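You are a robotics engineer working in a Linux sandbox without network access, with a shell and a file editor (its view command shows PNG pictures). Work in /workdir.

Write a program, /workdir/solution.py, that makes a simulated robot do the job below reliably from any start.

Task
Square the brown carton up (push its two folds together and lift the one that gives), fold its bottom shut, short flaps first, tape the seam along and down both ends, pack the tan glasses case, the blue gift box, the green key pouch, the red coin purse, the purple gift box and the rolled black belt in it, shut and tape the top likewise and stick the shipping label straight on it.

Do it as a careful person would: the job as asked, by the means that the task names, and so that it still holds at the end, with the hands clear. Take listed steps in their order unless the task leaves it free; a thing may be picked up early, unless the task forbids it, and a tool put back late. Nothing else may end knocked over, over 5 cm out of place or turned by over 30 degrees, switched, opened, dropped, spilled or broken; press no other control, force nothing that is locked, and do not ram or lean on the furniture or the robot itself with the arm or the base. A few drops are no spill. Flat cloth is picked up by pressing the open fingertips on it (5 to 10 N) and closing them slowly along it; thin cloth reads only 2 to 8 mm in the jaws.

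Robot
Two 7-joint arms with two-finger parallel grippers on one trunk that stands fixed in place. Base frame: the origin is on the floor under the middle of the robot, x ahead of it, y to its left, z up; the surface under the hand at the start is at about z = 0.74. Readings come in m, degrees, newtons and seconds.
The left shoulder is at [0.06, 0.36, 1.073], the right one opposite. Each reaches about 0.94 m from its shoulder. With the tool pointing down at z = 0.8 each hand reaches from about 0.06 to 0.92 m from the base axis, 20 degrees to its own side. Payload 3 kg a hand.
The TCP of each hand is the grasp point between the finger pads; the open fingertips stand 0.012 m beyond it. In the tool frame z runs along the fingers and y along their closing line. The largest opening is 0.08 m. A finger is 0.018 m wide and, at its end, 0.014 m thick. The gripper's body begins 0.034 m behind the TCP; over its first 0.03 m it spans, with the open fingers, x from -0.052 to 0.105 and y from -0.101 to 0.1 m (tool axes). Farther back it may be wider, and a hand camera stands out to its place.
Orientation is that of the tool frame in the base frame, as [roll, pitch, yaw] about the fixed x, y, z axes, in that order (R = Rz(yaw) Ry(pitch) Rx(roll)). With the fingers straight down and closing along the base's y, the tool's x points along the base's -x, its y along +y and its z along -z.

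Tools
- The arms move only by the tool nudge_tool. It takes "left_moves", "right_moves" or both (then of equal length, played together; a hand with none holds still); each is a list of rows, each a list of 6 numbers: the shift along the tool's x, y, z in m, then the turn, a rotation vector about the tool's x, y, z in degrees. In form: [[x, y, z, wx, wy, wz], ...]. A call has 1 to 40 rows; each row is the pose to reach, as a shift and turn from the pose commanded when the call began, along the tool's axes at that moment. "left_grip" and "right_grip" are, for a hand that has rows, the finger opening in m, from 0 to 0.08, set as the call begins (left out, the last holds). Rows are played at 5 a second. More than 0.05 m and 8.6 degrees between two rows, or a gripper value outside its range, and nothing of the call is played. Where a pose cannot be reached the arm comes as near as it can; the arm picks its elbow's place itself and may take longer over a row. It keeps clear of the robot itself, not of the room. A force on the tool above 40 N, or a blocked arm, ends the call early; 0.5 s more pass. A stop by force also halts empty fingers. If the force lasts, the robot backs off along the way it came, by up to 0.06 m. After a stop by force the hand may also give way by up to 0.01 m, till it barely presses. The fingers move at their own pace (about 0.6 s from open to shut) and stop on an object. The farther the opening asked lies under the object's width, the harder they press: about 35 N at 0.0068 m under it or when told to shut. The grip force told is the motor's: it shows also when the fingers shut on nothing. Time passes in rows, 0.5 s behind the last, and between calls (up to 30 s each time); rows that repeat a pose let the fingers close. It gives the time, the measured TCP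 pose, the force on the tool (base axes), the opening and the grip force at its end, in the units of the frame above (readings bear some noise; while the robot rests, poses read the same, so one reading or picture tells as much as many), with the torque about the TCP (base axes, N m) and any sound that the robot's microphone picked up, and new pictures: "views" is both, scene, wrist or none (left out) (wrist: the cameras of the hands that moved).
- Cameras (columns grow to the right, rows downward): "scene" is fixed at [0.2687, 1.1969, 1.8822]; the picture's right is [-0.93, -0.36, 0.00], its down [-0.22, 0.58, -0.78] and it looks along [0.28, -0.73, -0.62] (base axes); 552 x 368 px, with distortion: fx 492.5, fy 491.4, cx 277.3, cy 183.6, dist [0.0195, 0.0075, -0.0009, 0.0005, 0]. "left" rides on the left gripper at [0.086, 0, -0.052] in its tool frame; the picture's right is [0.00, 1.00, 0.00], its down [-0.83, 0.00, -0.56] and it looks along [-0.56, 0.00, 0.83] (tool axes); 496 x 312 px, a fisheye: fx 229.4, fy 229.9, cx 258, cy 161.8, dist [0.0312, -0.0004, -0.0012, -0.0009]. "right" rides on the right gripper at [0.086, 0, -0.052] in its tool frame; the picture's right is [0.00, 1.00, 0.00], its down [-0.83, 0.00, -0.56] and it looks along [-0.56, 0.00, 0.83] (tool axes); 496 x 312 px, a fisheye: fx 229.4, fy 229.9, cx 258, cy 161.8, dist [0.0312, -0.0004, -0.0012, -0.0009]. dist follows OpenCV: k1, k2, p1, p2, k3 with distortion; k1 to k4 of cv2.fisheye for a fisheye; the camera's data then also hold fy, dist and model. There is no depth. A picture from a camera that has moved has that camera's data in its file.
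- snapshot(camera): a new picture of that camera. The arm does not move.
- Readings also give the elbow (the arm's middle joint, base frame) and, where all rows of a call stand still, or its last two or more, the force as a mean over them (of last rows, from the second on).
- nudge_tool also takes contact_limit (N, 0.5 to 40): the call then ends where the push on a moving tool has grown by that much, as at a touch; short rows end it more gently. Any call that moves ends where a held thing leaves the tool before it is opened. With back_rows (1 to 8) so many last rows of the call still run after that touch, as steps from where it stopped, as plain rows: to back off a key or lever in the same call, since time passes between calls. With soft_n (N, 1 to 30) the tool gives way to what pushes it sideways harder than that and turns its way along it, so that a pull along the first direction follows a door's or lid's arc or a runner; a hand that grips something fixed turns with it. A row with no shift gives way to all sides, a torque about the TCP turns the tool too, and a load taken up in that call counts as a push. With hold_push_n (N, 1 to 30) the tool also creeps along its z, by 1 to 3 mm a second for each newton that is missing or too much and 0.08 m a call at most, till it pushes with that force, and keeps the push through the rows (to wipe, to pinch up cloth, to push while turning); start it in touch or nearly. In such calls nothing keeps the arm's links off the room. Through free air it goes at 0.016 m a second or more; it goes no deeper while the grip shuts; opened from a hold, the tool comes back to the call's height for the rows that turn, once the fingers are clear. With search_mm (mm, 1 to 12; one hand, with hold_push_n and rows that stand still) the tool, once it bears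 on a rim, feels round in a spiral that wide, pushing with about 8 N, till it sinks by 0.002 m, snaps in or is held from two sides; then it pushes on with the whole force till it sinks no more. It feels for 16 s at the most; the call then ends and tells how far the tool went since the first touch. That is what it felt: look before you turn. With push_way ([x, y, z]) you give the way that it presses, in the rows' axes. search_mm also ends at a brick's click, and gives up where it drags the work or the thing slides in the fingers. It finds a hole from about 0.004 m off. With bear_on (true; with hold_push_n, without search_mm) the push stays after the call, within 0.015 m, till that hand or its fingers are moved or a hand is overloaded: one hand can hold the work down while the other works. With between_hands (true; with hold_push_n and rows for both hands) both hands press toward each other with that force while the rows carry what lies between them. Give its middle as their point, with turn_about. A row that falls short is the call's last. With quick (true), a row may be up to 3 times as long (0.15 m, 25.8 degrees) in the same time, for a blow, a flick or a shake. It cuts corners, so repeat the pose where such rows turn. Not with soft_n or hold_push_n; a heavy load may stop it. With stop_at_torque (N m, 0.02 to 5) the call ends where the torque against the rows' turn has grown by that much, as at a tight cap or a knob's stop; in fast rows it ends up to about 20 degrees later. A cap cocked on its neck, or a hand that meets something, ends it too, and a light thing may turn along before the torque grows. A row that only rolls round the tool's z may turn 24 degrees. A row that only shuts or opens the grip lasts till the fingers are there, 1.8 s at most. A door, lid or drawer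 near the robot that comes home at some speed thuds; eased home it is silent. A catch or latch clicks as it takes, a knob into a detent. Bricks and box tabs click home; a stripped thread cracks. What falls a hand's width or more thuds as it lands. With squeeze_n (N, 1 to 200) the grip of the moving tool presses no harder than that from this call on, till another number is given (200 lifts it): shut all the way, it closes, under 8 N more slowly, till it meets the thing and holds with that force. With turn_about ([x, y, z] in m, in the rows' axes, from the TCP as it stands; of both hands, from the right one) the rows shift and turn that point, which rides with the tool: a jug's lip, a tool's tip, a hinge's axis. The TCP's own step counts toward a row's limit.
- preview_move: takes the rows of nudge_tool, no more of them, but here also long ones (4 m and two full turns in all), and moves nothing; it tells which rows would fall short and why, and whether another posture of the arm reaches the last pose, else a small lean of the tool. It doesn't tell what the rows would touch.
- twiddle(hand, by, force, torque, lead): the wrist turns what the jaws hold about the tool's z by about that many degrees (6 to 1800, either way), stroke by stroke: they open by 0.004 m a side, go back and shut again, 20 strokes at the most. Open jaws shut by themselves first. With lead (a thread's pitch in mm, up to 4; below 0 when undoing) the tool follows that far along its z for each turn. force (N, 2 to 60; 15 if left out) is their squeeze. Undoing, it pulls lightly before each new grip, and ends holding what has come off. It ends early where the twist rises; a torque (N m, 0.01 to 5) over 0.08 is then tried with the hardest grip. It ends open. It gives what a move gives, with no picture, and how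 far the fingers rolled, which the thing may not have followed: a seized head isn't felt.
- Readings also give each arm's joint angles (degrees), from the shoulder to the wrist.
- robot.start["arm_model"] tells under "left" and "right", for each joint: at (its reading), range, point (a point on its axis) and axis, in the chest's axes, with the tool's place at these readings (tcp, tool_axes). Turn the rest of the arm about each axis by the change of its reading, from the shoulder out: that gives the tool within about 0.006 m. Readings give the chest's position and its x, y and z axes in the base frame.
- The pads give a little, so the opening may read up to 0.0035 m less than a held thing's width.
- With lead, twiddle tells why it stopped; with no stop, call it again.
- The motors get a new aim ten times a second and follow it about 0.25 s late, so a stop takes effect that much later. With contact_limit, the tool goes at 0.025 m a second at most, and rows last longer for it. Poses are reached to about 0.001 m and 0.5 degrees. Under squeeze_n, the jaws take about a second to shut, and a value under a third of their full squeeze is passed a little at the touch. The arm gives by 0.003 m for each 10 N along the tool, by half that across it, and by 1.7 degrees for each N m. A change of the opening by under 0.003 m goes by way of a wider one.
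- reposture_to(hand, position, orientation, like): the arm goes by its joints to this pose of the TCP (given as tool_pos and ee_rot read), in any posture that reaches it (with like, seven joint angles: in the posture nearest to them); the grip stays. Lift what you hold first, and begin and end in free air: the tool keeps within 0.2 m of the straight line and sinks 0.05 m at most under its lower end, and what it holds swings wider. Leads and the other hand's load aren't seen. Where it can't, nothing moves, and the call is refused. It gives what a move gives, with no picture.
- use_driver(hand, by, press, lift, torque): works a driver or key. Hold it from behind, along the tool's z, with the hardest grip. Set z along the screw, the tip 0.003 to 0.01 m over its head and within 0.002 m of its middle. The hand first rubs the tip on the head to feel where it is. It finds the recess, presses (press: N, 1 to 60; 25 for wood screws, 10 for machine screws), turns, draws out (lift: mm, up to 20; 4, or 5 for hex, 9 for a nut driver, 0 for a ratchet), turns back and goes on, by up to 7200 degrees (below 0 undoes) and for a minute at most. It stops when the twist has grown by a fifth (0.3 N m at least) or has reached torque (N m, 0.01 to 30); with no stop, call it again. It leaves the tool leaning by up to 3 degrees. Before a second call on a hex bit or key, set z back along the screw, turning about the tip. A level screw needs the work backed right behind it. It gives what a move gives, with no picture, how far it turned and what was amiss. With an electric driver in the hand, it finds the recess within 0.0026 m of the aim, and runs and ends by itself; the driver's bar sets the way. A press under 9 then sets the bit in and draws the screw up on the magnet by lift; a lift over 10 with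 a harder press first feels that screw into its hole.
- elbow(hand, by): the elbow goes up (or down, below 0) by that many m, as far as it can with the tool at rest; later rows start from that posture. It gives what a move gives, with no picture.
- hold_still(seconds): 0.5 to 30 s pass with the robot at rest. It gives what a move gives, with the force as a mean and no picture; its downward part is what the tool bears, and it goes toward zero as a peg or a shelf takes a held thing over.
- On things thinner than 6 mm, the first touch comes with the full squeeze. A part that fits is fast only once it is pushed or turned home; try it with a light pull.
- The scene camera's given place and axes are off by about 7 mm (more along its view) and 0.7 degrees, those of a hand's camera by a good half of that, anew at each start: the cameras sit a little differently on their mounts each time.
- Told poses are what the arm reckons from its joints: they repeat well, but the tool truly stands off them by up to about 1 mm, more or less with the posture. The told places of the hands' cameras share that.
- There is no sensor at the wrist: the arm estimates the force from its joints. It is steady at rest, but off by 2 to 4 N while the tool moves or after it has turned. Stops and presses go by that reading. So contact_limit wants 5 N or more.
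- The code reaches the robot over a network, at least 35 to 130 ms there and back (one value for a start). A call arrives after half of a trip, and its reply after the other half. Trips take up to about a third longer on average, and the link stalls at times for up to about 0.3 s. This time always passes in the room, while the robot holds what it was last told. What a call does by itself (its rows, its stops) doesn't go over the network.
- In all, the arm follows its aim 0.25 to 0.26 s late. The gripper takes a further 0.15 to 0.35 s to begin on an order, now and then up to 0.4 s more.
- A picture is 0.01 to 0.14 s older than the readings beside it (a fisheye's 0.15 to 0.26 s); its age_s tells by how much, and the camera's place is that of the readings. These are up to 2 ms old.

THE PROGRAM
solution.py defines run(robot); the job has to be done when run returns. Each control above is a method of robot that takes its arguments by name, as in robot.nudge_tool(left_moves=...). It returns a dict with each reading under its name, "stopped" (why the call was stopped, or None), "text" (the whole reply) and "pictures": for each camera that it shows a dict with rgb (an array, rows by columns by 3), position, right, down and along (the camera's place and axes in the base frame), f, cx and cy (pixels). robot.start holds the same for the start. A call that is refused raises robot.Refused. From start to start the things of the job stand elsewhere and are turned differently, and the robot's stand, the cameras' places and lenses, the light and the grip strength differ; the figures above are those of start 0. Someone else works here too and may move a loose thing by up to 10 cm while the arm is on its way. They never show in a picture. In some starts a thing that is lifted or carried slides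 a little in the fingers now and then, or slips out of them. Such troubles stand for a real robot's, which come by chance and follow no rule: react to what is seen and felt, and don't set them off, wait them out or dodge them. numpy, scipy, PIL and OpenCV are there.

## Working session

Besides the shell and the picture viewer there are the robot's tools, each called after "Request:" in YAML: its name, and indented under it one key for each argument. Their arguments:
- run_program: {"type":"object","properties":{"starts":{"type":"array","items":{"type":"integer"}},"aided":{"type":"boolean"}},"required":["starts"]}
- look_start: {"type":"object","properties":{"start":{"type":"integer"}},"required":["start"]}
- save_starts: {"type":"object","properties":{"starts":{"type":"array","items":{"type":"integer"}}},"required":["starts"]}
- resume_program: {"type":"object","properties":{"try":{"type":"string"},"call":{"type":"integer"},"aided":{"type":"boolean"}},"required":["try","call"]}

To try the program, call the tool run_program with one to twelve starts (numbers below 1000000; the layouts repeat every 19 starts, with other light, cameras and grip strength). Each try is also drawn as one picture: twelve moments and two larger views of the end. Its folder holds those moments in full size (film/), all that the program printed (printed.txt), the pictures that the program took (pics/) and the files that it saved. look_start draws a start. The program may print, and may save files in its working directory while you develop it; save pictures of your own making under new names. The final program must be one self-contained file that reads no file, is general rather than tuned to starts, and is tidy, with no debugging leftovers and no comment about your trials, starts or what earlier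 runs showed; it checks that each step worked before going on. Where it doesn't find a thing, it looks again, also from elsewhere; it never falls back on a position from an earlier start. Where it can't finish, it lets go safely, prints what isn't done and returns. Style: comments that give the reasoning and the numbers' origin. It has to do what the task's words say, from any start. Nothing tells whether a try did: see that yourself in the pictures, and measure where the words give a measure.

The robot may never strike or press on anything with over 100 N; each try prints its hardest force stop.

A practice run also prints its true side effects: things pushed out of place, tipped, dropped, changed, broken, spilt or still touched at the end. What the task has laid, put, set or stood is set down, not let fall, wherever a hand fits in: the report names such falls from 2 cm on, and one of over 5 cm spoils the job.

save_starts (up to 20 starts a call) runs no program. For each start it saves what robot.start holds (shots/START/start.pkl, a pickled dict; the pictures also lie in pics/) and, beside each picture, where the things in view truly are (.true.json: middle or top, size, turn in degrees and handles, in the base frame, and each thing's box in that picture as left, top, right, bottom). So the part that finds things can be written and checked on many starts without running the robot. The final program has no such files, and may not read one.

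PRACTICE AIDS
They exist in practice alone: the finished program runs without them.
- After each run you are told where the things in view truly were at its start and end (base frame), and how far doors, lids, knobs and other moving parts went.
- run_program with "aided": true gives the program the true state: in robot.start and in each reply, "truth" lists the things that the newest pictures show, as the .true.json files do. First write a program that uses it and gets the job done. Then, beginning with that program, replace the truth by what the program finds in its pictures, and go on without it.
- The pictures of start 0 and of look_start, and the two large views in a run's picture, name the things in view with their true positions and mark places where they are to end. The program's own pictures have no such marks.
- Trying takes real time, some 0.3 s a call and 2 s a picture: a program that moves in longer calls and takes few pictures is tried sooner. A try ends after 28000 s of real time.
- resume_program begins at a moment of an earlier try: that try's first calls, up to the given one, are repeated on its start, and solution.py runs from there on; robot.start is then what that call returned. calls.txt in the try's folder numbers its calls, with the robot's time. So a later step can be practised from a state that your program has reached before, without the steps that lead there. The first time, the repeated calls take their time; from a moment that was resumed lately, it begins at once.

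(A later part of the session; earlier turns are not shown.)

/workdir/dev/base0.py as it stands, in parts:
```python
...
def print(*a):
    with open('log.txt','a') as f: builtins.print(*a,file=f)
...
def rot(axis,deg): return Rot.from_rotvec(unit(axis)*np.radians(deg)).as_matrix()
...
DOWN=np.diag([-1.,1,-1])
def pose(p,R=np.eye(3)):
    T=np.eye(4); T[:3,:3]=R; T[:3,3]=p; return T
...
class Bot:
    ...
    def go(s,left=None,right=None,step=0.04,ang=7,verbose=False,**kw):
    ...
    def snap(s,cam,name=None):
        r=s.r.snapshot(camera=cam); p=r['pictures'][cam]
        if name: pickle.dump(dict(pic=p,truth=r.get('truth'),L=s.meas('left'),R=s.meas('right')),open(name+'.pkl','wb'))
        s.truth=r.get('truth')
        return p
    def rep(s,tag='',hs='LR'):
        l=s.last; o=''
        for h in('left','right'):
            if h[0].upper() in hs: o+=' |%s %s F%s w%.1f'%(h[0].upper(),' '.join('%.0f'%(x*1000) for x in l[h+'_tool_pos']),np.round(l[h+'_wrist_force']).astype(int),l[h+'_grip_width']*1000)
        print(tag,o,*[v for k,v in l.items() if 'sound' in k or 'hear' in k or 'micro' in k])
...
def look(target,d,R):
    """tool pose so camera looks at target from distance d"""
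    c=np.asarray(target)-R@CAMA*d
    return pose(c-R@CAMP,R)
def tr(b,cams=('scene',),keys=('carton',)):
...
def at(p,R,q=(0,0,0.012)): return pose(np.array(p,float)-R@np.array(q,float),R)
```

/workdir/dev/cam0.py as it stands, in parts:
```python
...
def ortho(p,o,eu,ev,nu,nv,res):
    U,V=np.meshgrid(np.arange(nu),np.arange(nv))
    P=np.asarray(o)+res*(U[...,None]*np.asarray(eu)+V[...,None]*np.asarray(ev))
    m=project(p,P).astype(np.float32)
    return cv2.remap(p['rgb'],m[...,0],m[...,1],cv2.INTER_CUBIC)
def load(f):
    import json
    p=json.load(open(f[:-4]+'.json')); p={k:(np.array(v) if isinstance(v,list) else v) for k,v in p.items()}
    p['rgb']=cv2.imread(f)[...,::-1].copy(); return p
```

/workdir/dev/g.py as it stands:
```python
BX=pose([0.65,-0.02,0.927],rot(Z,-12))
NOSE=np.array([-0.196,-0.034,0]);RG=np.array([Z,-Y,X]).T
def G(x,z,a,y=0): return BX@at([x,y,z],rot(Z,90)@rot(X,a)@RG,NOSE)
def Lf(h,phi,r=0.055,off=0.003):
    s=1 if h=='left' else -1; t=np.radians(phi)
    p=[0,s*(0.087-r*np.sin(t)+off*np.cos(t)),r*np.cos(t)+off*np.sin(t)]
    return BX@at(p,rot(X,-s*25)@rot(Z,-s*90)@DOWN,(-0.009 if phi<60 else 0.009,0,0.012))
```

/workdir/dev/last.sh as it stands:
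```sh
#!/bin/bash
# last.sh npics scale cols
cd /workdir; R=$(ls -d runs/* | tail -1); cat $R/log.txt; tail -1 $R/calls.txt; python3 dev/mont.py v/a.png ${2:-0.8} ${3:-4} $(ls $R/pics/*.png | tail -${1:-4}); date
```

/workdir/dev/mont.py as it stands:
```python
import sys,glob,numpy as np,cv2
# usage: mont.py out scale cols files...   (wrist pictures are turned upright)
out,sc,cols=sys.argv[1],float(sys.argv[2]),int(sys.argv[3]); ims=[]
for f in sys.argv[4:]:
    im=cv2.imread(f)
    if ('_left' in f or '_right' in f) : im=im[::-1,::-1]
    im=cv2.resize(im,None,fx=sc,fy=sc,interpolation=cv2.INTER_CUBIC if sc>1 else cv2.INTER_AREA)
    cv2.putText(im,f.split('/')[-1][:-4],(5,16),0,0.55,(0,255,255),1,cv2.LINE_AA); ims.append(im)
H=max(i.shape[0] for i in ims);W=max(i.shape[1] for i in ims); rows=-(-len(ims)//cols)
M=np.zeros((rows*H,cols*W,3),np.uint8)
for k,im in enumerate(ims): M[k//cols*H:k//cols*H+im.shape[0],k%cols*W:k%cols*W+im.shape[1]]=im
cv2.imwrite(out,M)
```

View /workdir/v/a.png

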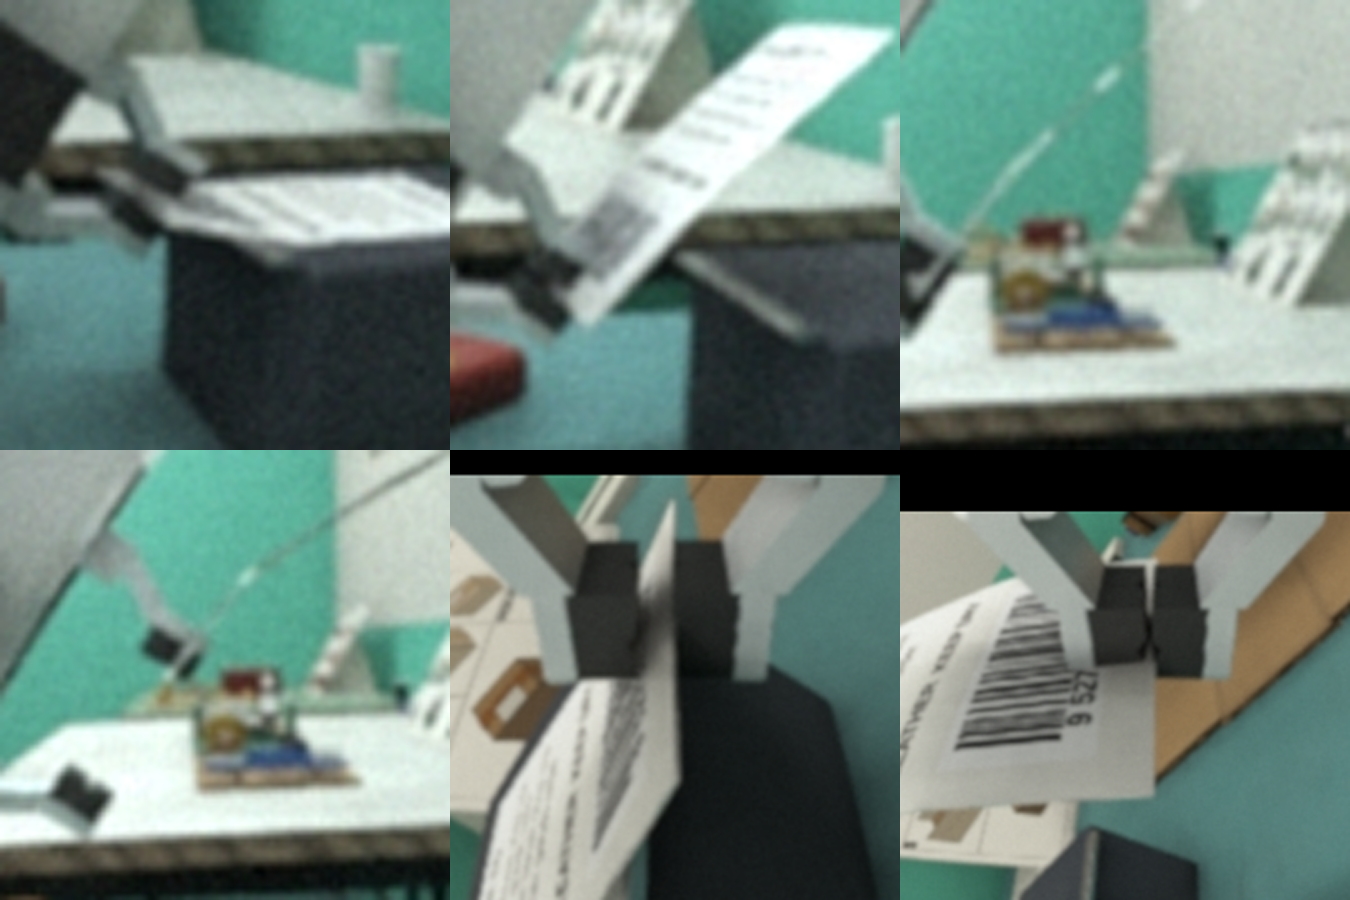

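```bash
cd /workdir; cat > dev/e23.py <<'E'
def run(robot):
    b=Bot(robot); c=np.array([0.83,0.53,0.815])
    b.go(left=[look(c,0.25,rot(Y,-20)@DOWN)]); b.snap('left')
    for t in b.truth:
        if 'shipping' in t['name']: L=pose(t['centre'],rot(Z,t['yaw']+90))
    t=23; R=rot(Y,t-90)@rot(Z,-90)@DOWN; T=L@at([-0.032,0,0],R,(0,0,0.019))
    b.go(left=[L@pose([-0.08,0,0.15],rot(Y,-20)@rot(Z,-90)@DOWN),pose([0,0,0.1])@T@pose([0,0,-0.04]),T@pose([0,0,-0.04])],left_grip=0.04,right=[pose([0.6,-0.1,1.05],DOWN),pose([0.6,0.1,1.0],rot(Z,60)@DOWN),look(c-[0.08,0,0.0],0.4,rot(Z,70)@rot(Y,-42)@DOWN)])
    print(b.last['left_joint angles'])
    b.go(left=T,step=0.01); b.rep('at','L'); b.snap('left')
    b.go(left=T,left_grip=0,squeeze_n=7); b.rep('shut','L'); tr(b,('right','left'),('label',))
    d=L[:3,:3]@[-1,0,0.3]
    for k in (0.003,0.006,0.01,0.015,0.02,0.03):
        b.go(left=pose(d*k)@T,step=0.002); b.rep('pull','L'); tr(b,('left',),('shipping',))
    b.go(left=pose([-0.03,0,0.08])@T); tr(b,('right','left'),('label',))
    b.go(left=b.cmd['left'],left_grip=0.04); b.rep('open','L'); tr(b,('left',),('shipping',))
E
cat dev/base0.py dev/g.py dev/e23.py > solution.py
```

```text
(no output)
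```

Request:
run_program:
  starts: [4]
  aided: true

```text
start 4: the program ran to its end; ended at 25 s after 25 calls; force stops 0; side effects: order label is still touched; picture: runs/035_start4/film.png
truly, at the start (base frame, m): brown carton middle [0.652, 0.251, 0.742], turned -68.0 degrees; tan glasses case middle [0.719, 0.694, 0.756], turned -99.0 degrees; brown carton inside top [0.61, 0.234, 0.828], turned -68.0 degrees; blue gift box middle [0.772, -0.292, 0.751], turned 25.0 degrees; green key pouch middle [0.603, -0.247, 0.751], turned -114.0 degrees; red coin purse middle [0.626, 0.457, 0.752], turned 143.0 degrees; purple gift box middle [0.926, -0.238, 0.754], turned 44.0 degrees; rolled black belt middle [0.87, 0.68, 0.755], turned 101.0 degrees; shipping label middle [0.839, 0.538, 0.815], turned -97.0 degrees; brown carton back bottom flap middle [0.629, 0.058, 0.752], turned to 0.0 degrees (shut 90.0, open 0.0); brown carton right bottom flap middle [0.646, 0.027, 0.745], turned to -0.0 degrees (shut 90.0, open 0.0); brown carton left bottom flap middle [0.555, 0.249, 0.749], turned to 0.0 degrees (shut 90.0, open 0.0); brown carton left wall middle [0.638, 0.283, 0.749], turned to 2.0 degrees (shut 90.0, open 0.0); brown carton front bottom flap middle [0.565, 0.215, 0.742], turned to 0.0 degrees (shut 90.0, open 0.0); brown carton back wall middle [0.716, 0.093, 0.752], turned to 178.0 degrees (shut 90.0, open 0.0); red tape gun middle [0.755, -0.088, 0.769], turned -8.0 degrees
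truly, at the end (base frame, m): tan glasses case middle [0.719, 0.694, 0.756], turned -99.0 degrees; brown carton inside top [0.61, 0.234, 0.828], turned -68.0 degrees; blue gift box middle [0.772, -0.292, 0.751], turned 25.0 degrees; red coin purse middle [0.626, 0.457, 0.752], turned 143.0 degrees; purple gift box middle [0.926, -0.238, 0.754], turned 44.0 degrees; rolled black belt middle [0.87, 0.68, 0.755], turned 101.0 degrees; shipping label middle [0.792, 0.54, 0.855], turned -97.0 degrees; label feeder middle [0.864, 0.534, 0.777], turned -97.0 degrees; brown carton left wall middle [0.638, 0.283, 0.749], turned to 2.0 degrees (shut 90.0, open 0.0); brown carton left top flap middle [0.721, 0.317, 0.749], turned to 0.0 degrees (shut 90.0, open 0.0); brown carton left bottom flap middle [0.555, 0.249, 0.749], turned to 0.0 degrees (shut 90.0, open 0.0); brown carton front top flap middle [0.738, 0.286, 0.742], turned to 0.0 degrees (shut 90.0, open 0.0); brown carton front bottom flap middle [0.565, 0.215, 0.742], turned to 0.0 degrees (shut 90.0, open 0.0); brown carton back wall middle [0.716, 0.093, 0.752], turned to 178.0 degrees (shut 90.0, open 0.0); brown carton back top flap middle [0.803, 0.129, 0.752], turned to 0.0 degrees (shut 90.0, open 0.0); brown carton back bottom flap middle [0.629, 0.058, 0.752], turned to 0.0 degrees (shut 90.0, open 0.0)
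truly, parts that move: brown carton back bottom flap turns from 90 (shut) to 0 (open) degrees: 0 at the start, 0 to 0 on the way, 0 at the end; brown carton right bottom flap turns from 90 (shut) to 0 (open) degrees: -0 at the start, -0 to -0 on the way, -0 at the end; brown carton left bottom flap turns from 90 (shut) to 0 (open) degrees: 0 at the start, 0 to 0 on the way, 0 at the end; brown carton left wall turns from 90 (shut) to 0 (open) degrees: 2 at the start, 2 to 2 on the way, 2 at the end; brown carton front bottom flap turns from 90 (shut) to 0 (open) degrees: 0 at the start, 0 to 0 on the way, 0 at the end; brown carton back wall turns from 90 (shut) to 0 (open) degrees: 178 at the start, 178 to 178 on the way, 178 at the end; brown carton left top flap turns from 90 (shut) to 0 (open) degrees: 0 at the start, 0 to 0 on the way, 0 at the end; brown carton front top flap turns from 90 (shut) to 0 (open) degrees: 0 at the start, 0 to 0 on the way, 0 at the end
```

```bash
cd /workdir; dev/last.sh 12 0.85 4
```

```text
[-66.7, 75.0, 53.4, 110.5, -19.6, -30.7, -141.2]
at  |L 790 543 823 F[1 4 4] w40.0
shut  |L 791 543 827 F[ 4  2 10] w0.6
   TRUTH shipping label [0.84, 0.538, 0.822] yaw -97.0 tilt 0; label feeder [0.865, 0.534, 0.777] yaw -97.0 tilt 0
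pull  |L 791 543 827 F[12  2  8] w0.6
   TRUTH shipping label [0.84, 0.538, 0.822] yaw -97.0 tilt 0
pull  |L 786 544 828 F[9 2 8] w0.6
   TRUTH shipping label [0.833, 0.539, 0.829] yaw -97.0 tilt 23
pull  |L 780 545 828 F[5 3 7] w0.3
   TRUTH shipping label [0.828, 0.539, 0.829] yaw -97.0 tilt 23
pull  |L 775 546 828 F[4 3 3] w0.3
   TRUTH shipping label [0.825, 0.54, 0.822] yaw -97.0 tilt 0
pull  |L 770 546 829 F[4 4 3] w0.3
   TRUTH shipping label [0.82, 0.541, 0.823] yaw -97.0 tilt 1
pull  |L 760 548 832 F[3 4 2] w0.6
   TRUTH shipping label [0.81, 0.542, 0.825] yaw -97.0 tilt 6
   TRUTH shipping label [0.799, 0.539, 0.872] yaw -97.0 tilt 41; label feeder [0.864, 0.534, 0.777] yaw -97.0 tilt 0
open  |L 759 544 903 F[3 3 3] w40.3
   TRUTH shipping label [0.792, 0.54, 0.855] yaw -97.0 tilt 39
25 25.4 s snapshot
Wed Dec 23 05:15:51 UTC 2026
```

View /workdir/v/a.png

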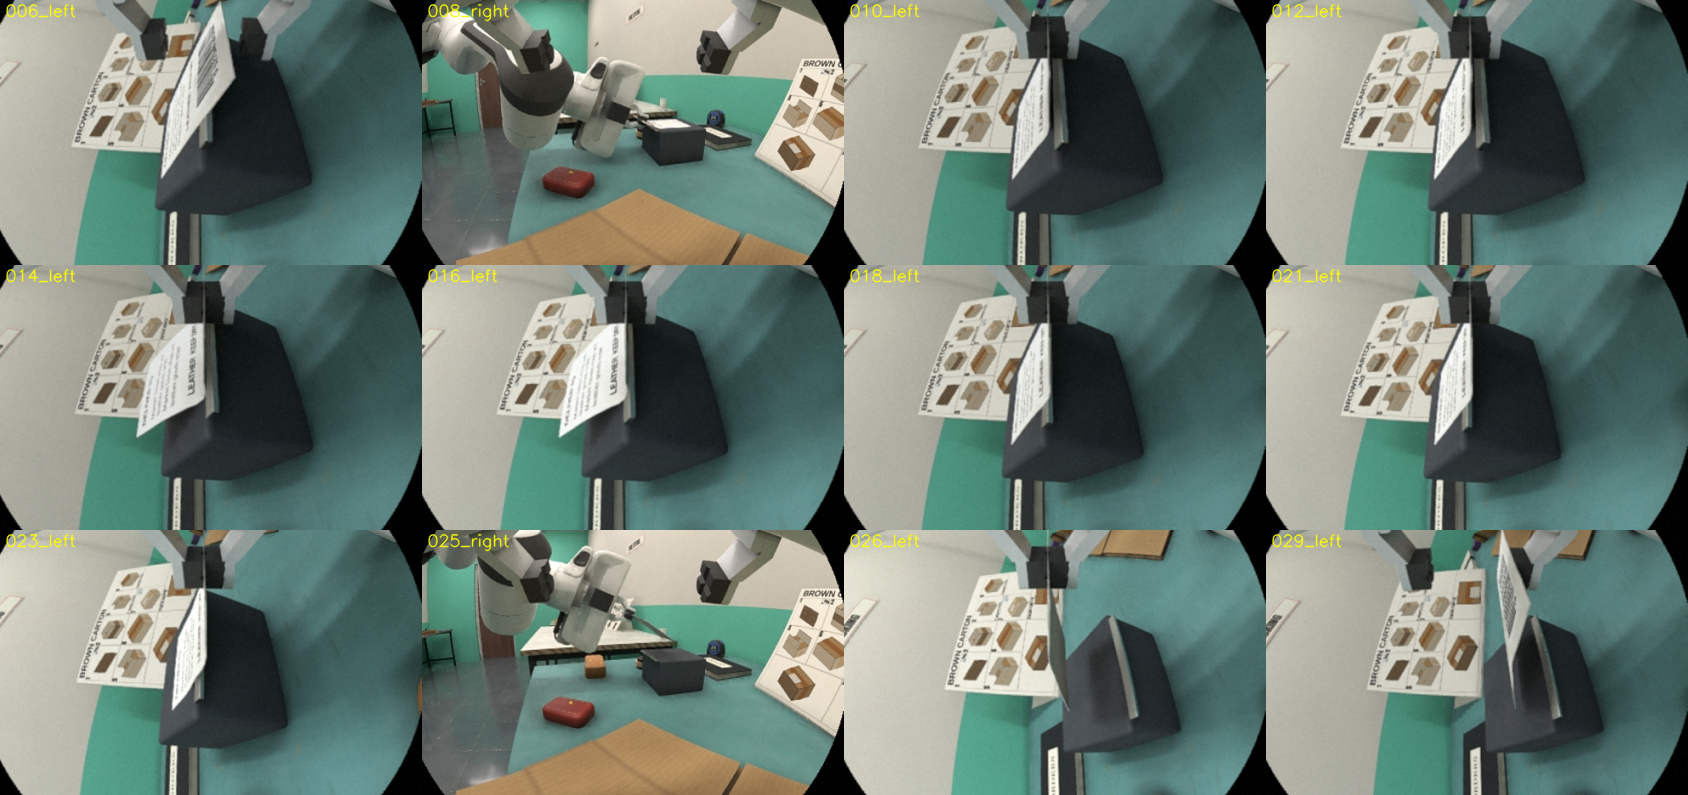

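```bash
cd /workdir
cat dev/e4.py dev/e5.py; cat runs/014_start2/log.txt | cut -c1-170; cat runs/015_start2/log.txt | cut -c1-170; cat dev/cam0.py
```

```text
A,B=0.236,0.166
def hand(b):
    b.go(left=pose([0.6,0.15,1.0],DOWN),right=look([0.575,0.15,1.07],0.27,rot(Z,90)@rot(Y,-55.8)@DOWN)); b.snap('right','h1')
    b.go(left=pose([0.575,0.15,1.0],rot(Z,90)@DOWN)); b.snap('right','h2')
    b.go(left=pose([0.575,0.02,1.08],rot(Z,-90)@DOWN)); b.snap('right','h3')
    b.go(left=pose([0.575,0.10,1.08],rot(Z,-90)@DOWN))
    b.go(left=pose([0.60,0.09,1.05],DOWN)); b.snap('right','h4')
def square(b):
    # slide nearer
    b.go(left=look([0.62,-0.05,0.78],0.38,rot(Z,-30)@rot(Y,-5)@DOWN),right=pose([0.738,-0.13,0.80],DOWN))
    b.go(right=pose([0.738,-0.13,0.763],DOWN),step=0.01); b.rep('press')
    b.go(right=pose([0.62,-0.13,0.763],DOWN),step=0.02); b.rep('slid')
    b.go(right=pose([0.62,-0.13,0.82],DOWN)); tr(b,('left',),('wall','carton inside'))
    x=0.62; yl=0.155; yr=-0.256; w=0.07
    RL=rot(X,-10)@rot(Z,-90)@DOWN
    pts=np.array([[-0.009,0,0.012],[-0.052,0,-0.05],[-0.052,0,-0.1]])@RL.T
    def tl(y,th,pre):
        t=np.radians(th); z=0.7545
        need=[y-pts[0,1]]+[y-(z+p[2]-0.744)/np.tan(t)-p[1] for p in pts[1:]]
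        return pose([x,max(need)-pre,z],RL)
    def tR(y,z,t,zc=0.004):
        R=rot(X,t)@DOWN; return pose(np.array([x,y,z])-R@np.array([0,-w/2,zc]),R)
    up=pose([0,0,0.08])
    b.go(left=up@tl(yl,2,-0.008),right=up@tR(yr-0.008,0.753,14),left_grip=0.04,right_grip=w)
    b.go(left=tl(yl,2,-0.008),right=tR(yr-0.008,0.753,14),step=0.02); b.rep('down')
    b.go(left=tl(yl,2,0.008),right=tR(yr+0.006,0.753,14),step=0.005); b.rep('pre')
    def P(th):
        t=np.radians(th); d=B*(1-np.cos(t)); pre=np.interp(th,[30,60],[0.007,0.002])
        tilt=np.interp(th,[20,90],[14,35])
        y=yr+0.25*d; z=0.748+0.168*np.sin(t)      # outer corner
        R=rot(X,tilt)@DOWN
        # inner tip on the top wall, outer tip (or pad) on the right wall
        dz=w*np.sin(np.radians(tilt)); ang=max(np.radians(th),np.radians(90-tilt))
        return tl(yl-0.75*d,th,pre),tR(y+dz/np.tan(ang)+pre,max(0.7455,z-dz+np.interp(th,[50,90],[0.005,0.002])),tilt,0.012)
    p=2
    for th in (20,35,50,70,90):
        W=[P(a) for a in np.linspace(p,th,7)[1:]]; p=th
        b.go(left=[w_[0] for w_ in W],right=[w_[1] for w_ in W],step=0.015); b.rep(str(th))
        tr(b,('right',),('wall',))
    for k in range(3):
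        b.go(right=pose([0,0,-0.003])@b.cmd['right']); b.rep('dn')
    b.go(left=[pose([0,0.03,0.06])@b.cmd['left'],pose([0.5,0.25,0.95],rot(Z,-45)@DOWN),look([0.55,-0.08,0.82],0.32,rot(Z,-20)@rot(Y,-35)@DOWN)],step=0.03); b.rep('left off')
    tr(b,('left',),('wall','front bottom'))
def run(robot):
    b=Bot(robot); k=robot.start['left_tool_pos'][1]
    if abs(k-0.2195)<1e-3: hand(b)
    else: square(b)
def run(robot):
    b=Bot(robot); w=0.07; B=0.170
    b.cmd['right']=pose([0,0,-0.0045])@b.cmd['right']
    tip=np.array([0,w/2,0.012]); p0=(b.cmd['right']@np.r_[tip,1])[:3]; th0=np.radians(95.7); ey=rot(Z,-4)@Y
    def P(th,lift=0):
        t=np.radians(th); al=np.pi-t; tilt=min(35,np.degrees(al-np.arcsin(0.058*np.sin(al)/w)))
        R=rot(X,tilt)@DOWN
        return pose(p0-ey*B*(np.cos(t)-np.cos(th0))+Z*(B*(np.sin(t)-np.sin(th0))+lift)-R@tip,R)
    p=96
    for th in(115,135,150,135,120,105,90):
        b.go(right=[P(a,0 if th>p else 0.005) for a in np.linspace(p,th,6)[1:]]); p=th; b.rep(str(th),'R'); tr(b,('left',),('right wall','front bottom'))
    b.go(right=pose([0,0,0.05])@b.cmd['right'],step=0.01); tr(b,('left',),('right wall','front bottom'))
    robot.hold_still(seconds=10); tr(b,('left',),('right wall','front bottom'))
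press  |L 490 25 1030 F[ 0 -3  3] w80.0 |R 738 -130 765 F[-2  1  4] w80.0
slid  |L 490 25 1030 F[ 0 -3  3] w80.0 |R 621 -130 765 F[2 2 3] w80.0
   TRUTH brown carton inside [0.607, 0.039, 0.828] yaw -98.0 tilt None; back wall=178; left wall=2
down  |L 620 174 755 F[ 0 -7  7] w40.2 |R 620 -231 765 F[ 0  2 -1] w69.8
pre  |L 620 166 755 F[-2 14  8] w40.2 |R 622 -226 766 F[  1 -15  -1] w72.2
20  |L 621 162 755 F[-1 19 12] w40.2 |R 623 -222 817 F[  2 -19   3] w72.2
   TRUTH back wall=160.2; left wall=19.8
35  |L 620 146 755 F[-2 15 10] w40.2 |R 623 -214 854 F[  3 -13   5] w71.4
   TRUTH right wall=37.1; back wall=142.9; left wall=37.1
50  |L 620 127 754 F[-2 16 11] w40.2 |R 624 -206 887 F[  3 -13  12] w71.0
   TRUTH right wall=51.3; back wall=128.7; left wall=51.3
70  |L 622 94 757 F[ 2  7 12] w40.2 |R 621 -194 904 F[ 1 -8  0] w71.0
   TRUTH right wall=73; back wall=107; left wall=73
90  |L 620 73 755 F[ 0 -2  8] w40.2 |R 620 -192 908 F[ 1 -2  0] w70.2
   TRUTH right wall=95.2; left wall=95.2; back wall=84.8
dn  |L 620 72 755 F[ 0 -2  7] w40.2 |R 620 -192 906 F[ 2 -1  2] w70.2
dn  |L 620 72 755 F[ 1 -2  7] w40.2 |R 621 -191 906 F[0 0 7] w70.6
dn  |L 620 72 755 F[ 1 -2  7] w40.2 |R 621 -191 905 F[ 0  1 14] w71.4
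left off  |L 363 -12 940 F[1 0 2] w40.2 |R 621 -190 905 F[ 1  2 12] w71.8
   TRUTH right wall=95.7; back wall=84.3; front bottom flap=0.7
115  |R 625 -134 901 F[ 1  6 10] w71.0
   TRUTH right wall=116.2; front bottom flap=0.7
135  |R 629 -91 873 F[-3 -5 16] w69.4
   TRUTH right wall=135; front bottom flap=0.7
   ! stops so far: 1, the hardest at 52 N
resync right stopped in row 4 (right hand): the force on the tool passed its limit  [0.0413 3.9566]
150  |R 634 -76 873 F[0 1 1] w69.8
   TRUTH right wall=135; front bottom flap=0.7
   ! stops so far: 2, the hardest at 52 N
resync right stopped in row 2 (right hand): the force on the tool passed its limit  [0.0207 1.44  ]
135  |R 637 -69 874 F[0 2 4] w70.2
   TRUTH right wall=135; front bottom flap=0.7
   ! stops so far: 2, the hardest at 52 N
120  |R 625 -125 897 F[0 2 0] w69.8
   TRUTH right wall=120.6; front bottom flap=0.7
   ! stops so far: 2, the hardest at 52 N
105  |R 622 -165 910 F[2 3 0] w70.2
   TRUTH right wall=105; front bottom flap=0.7
   ! stops so far: 2, the hardest at 52 N
90  |R 619 -208 908 F[ 2  3 -2] w69.8
   TRUTH right wall=88.8; front bottom flap=0.7
   ! stops so far: 2, the hardest at 52 N
   TRUTH right wall=83.8
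   TRUTH right wall=82.7
def project(p,P):
    P=np.asarray(P,float); d=P-p['position']
    x,y,z=d@p['right'],d@p['down'],d@p['along']; k=p['dist']
    if p['model']=='fisheye':
        r=np.hypot(x,y)+1e-12; t=np.arctan2(r,z); t2=t*t
        s=t*(1+t2*(k[0]+t2*(k[1]+t2*(k[2]+t2*k[3]))))/r; u,v=x*s,y*s
    else:
        x,y=x/z,y/z; r2=x*x+y*y; g=1+r2*(k[0]+r2*(k[1]+r2*k[4]))
        u=x*g+2*k[2]*x*y+k[3]*(r2+2*x*x); v=y*g+k[2]*(r2+2*y*y)+2*k[3]*x*y
    return np.stack([p['cx']+p['f']*u,p['cy']+p['fy']*v],-1)
def ortho(p,o,eu,ev,nu,nv,res):
    U,V=np.meshgrid(np.arange(nu),np.arange(nv))
    P=np.asarray(o)+res*(U[...,None]*np.asarray(eu)+V[...,None]*np.asarray(ev))
    m=project(p,P).astype(np.float32)
    return cv2.remap(p['rgb'],m[...,0],m[...,1],cv2.INTER_CUBIC)
def load(f):
    import json
    p=json.load(open(f[:-4]+'.json')); p={k:(np.array(v) if isinstance(v,list) else v) for k,v in p.items()}
    p['rgb']=cv2.imread(f)[...,::-1].copy(); return p
```

Request:
save_starts:
  starts: [19,20,21,22,23,24,25,26,27,28,29,30,31,32,33,34,35,36,37]

```text
shots/19: start.pkl, pics/000_scene.true.json, pics/000_right.true.json, pics/000_left.true.json
shots/20: start.pkl, pics/000_scene.true.json, pics/000_right.true.json, pics/000_left.true.json
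shots/21: start.pkl, pics/000_scene.true.json, pics/000_right.true.json, pics/000_left.true.json
shots/22: start.pkl, pics/000_scene.true.json, pics/000_right.true.json, pics/000_left.true.json
shots/23: start.pkl, pics/000_scene.true.json, pics/000_right.true.json, pics/000_left.true.json
shots/24: start.pkl, pics/000_scene.true.json, pics/000_right.true.json, pics/000_left.true.json
shots/25: start.pkl, pics/000_scene.true.json, pics/000_right.true.json, pics/000_left.true.json
shots/26: start.pkl, pics/000_scene.true.json, pics/000_right.true.json, pics/000_left.true.json
shots/27: start.pkl, pics/000_scene.true.json, pics/000_right.true.json, pics/000_left.true.json
shots/28: start.pkl, pics/000_scene.true.json, pics/000_right.true.json, pics/000_left.true.json
shots/29: start.pkl, pics/000_scene.true.json, pics/000_right.true.json, pics/000_left.true.json
shots/30: start.pkl, pics/000_scene.true.json, pics/000_right.true.json, pics/000_left.true.json
shots/31: start.pkl, pics/000_scene.true.json, pics/000_right.true.json, pics/000_left.true.json
shots/32: start.pkl, pics/000_scene.true.json, pics/000_right.true.json, pics/000_left.true.json
shots/33: start.pkl, pics/000_scene.true.json, pics/000_right.true.json, pics/000_left.true.json
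shots/34: start.pkl, pics/000_scene.true.json, pics/000_right.true.json, pics/000_left.true.json
shots/35: start.pkl, pics/000_scene.true.json, pics/000_right.true.json, pics/000_left.true.json
shots/36: start.pkl, pics/000_scene.true.json, pics/000_right.true.json, pics/000_left.true.json
shots/37: start.pkl, pics/000_scene.true.json, pics/000_right.true.json, pics/000_left.true.json
```

```bash
cd /workdir
cat > /tmp/o.py <<'E'
import numpy as np,cv2,sys
exec(open('dev/cam0.py').read())
o=[]
for s in range(19):
    p=load('shots/%d/pics/000_scene.png'%s)
    im=ortho(p,[1.35,0.95,0.74],[0,-1,0],[-1,0,0],400,210,0.0043)[...,::-1].copy()
    for x in(0.54,0.97): cv2.line(im,(0,int((1.35-x)/.0043)),(400,int((1.35-x)/.0043)),(0,255,255),1)
    for y in(-.6,0,.6): cv2.line(im,(int((.95-y)/.0043),195),(int((.95-y)/.0043),210),(0,255,255),1)
    cv2.putText(im,str(s),(3,18),0,.6,(0,0,255),2); o.append(im)
o.append(o[0]*0)
cv2.imwrite('v/a.png',np.vstack([np.hstack(o[i:i+4]) for i in range(0,20,4)]))
E
python3 /tmp/o.py
```

```text
(no output)
```

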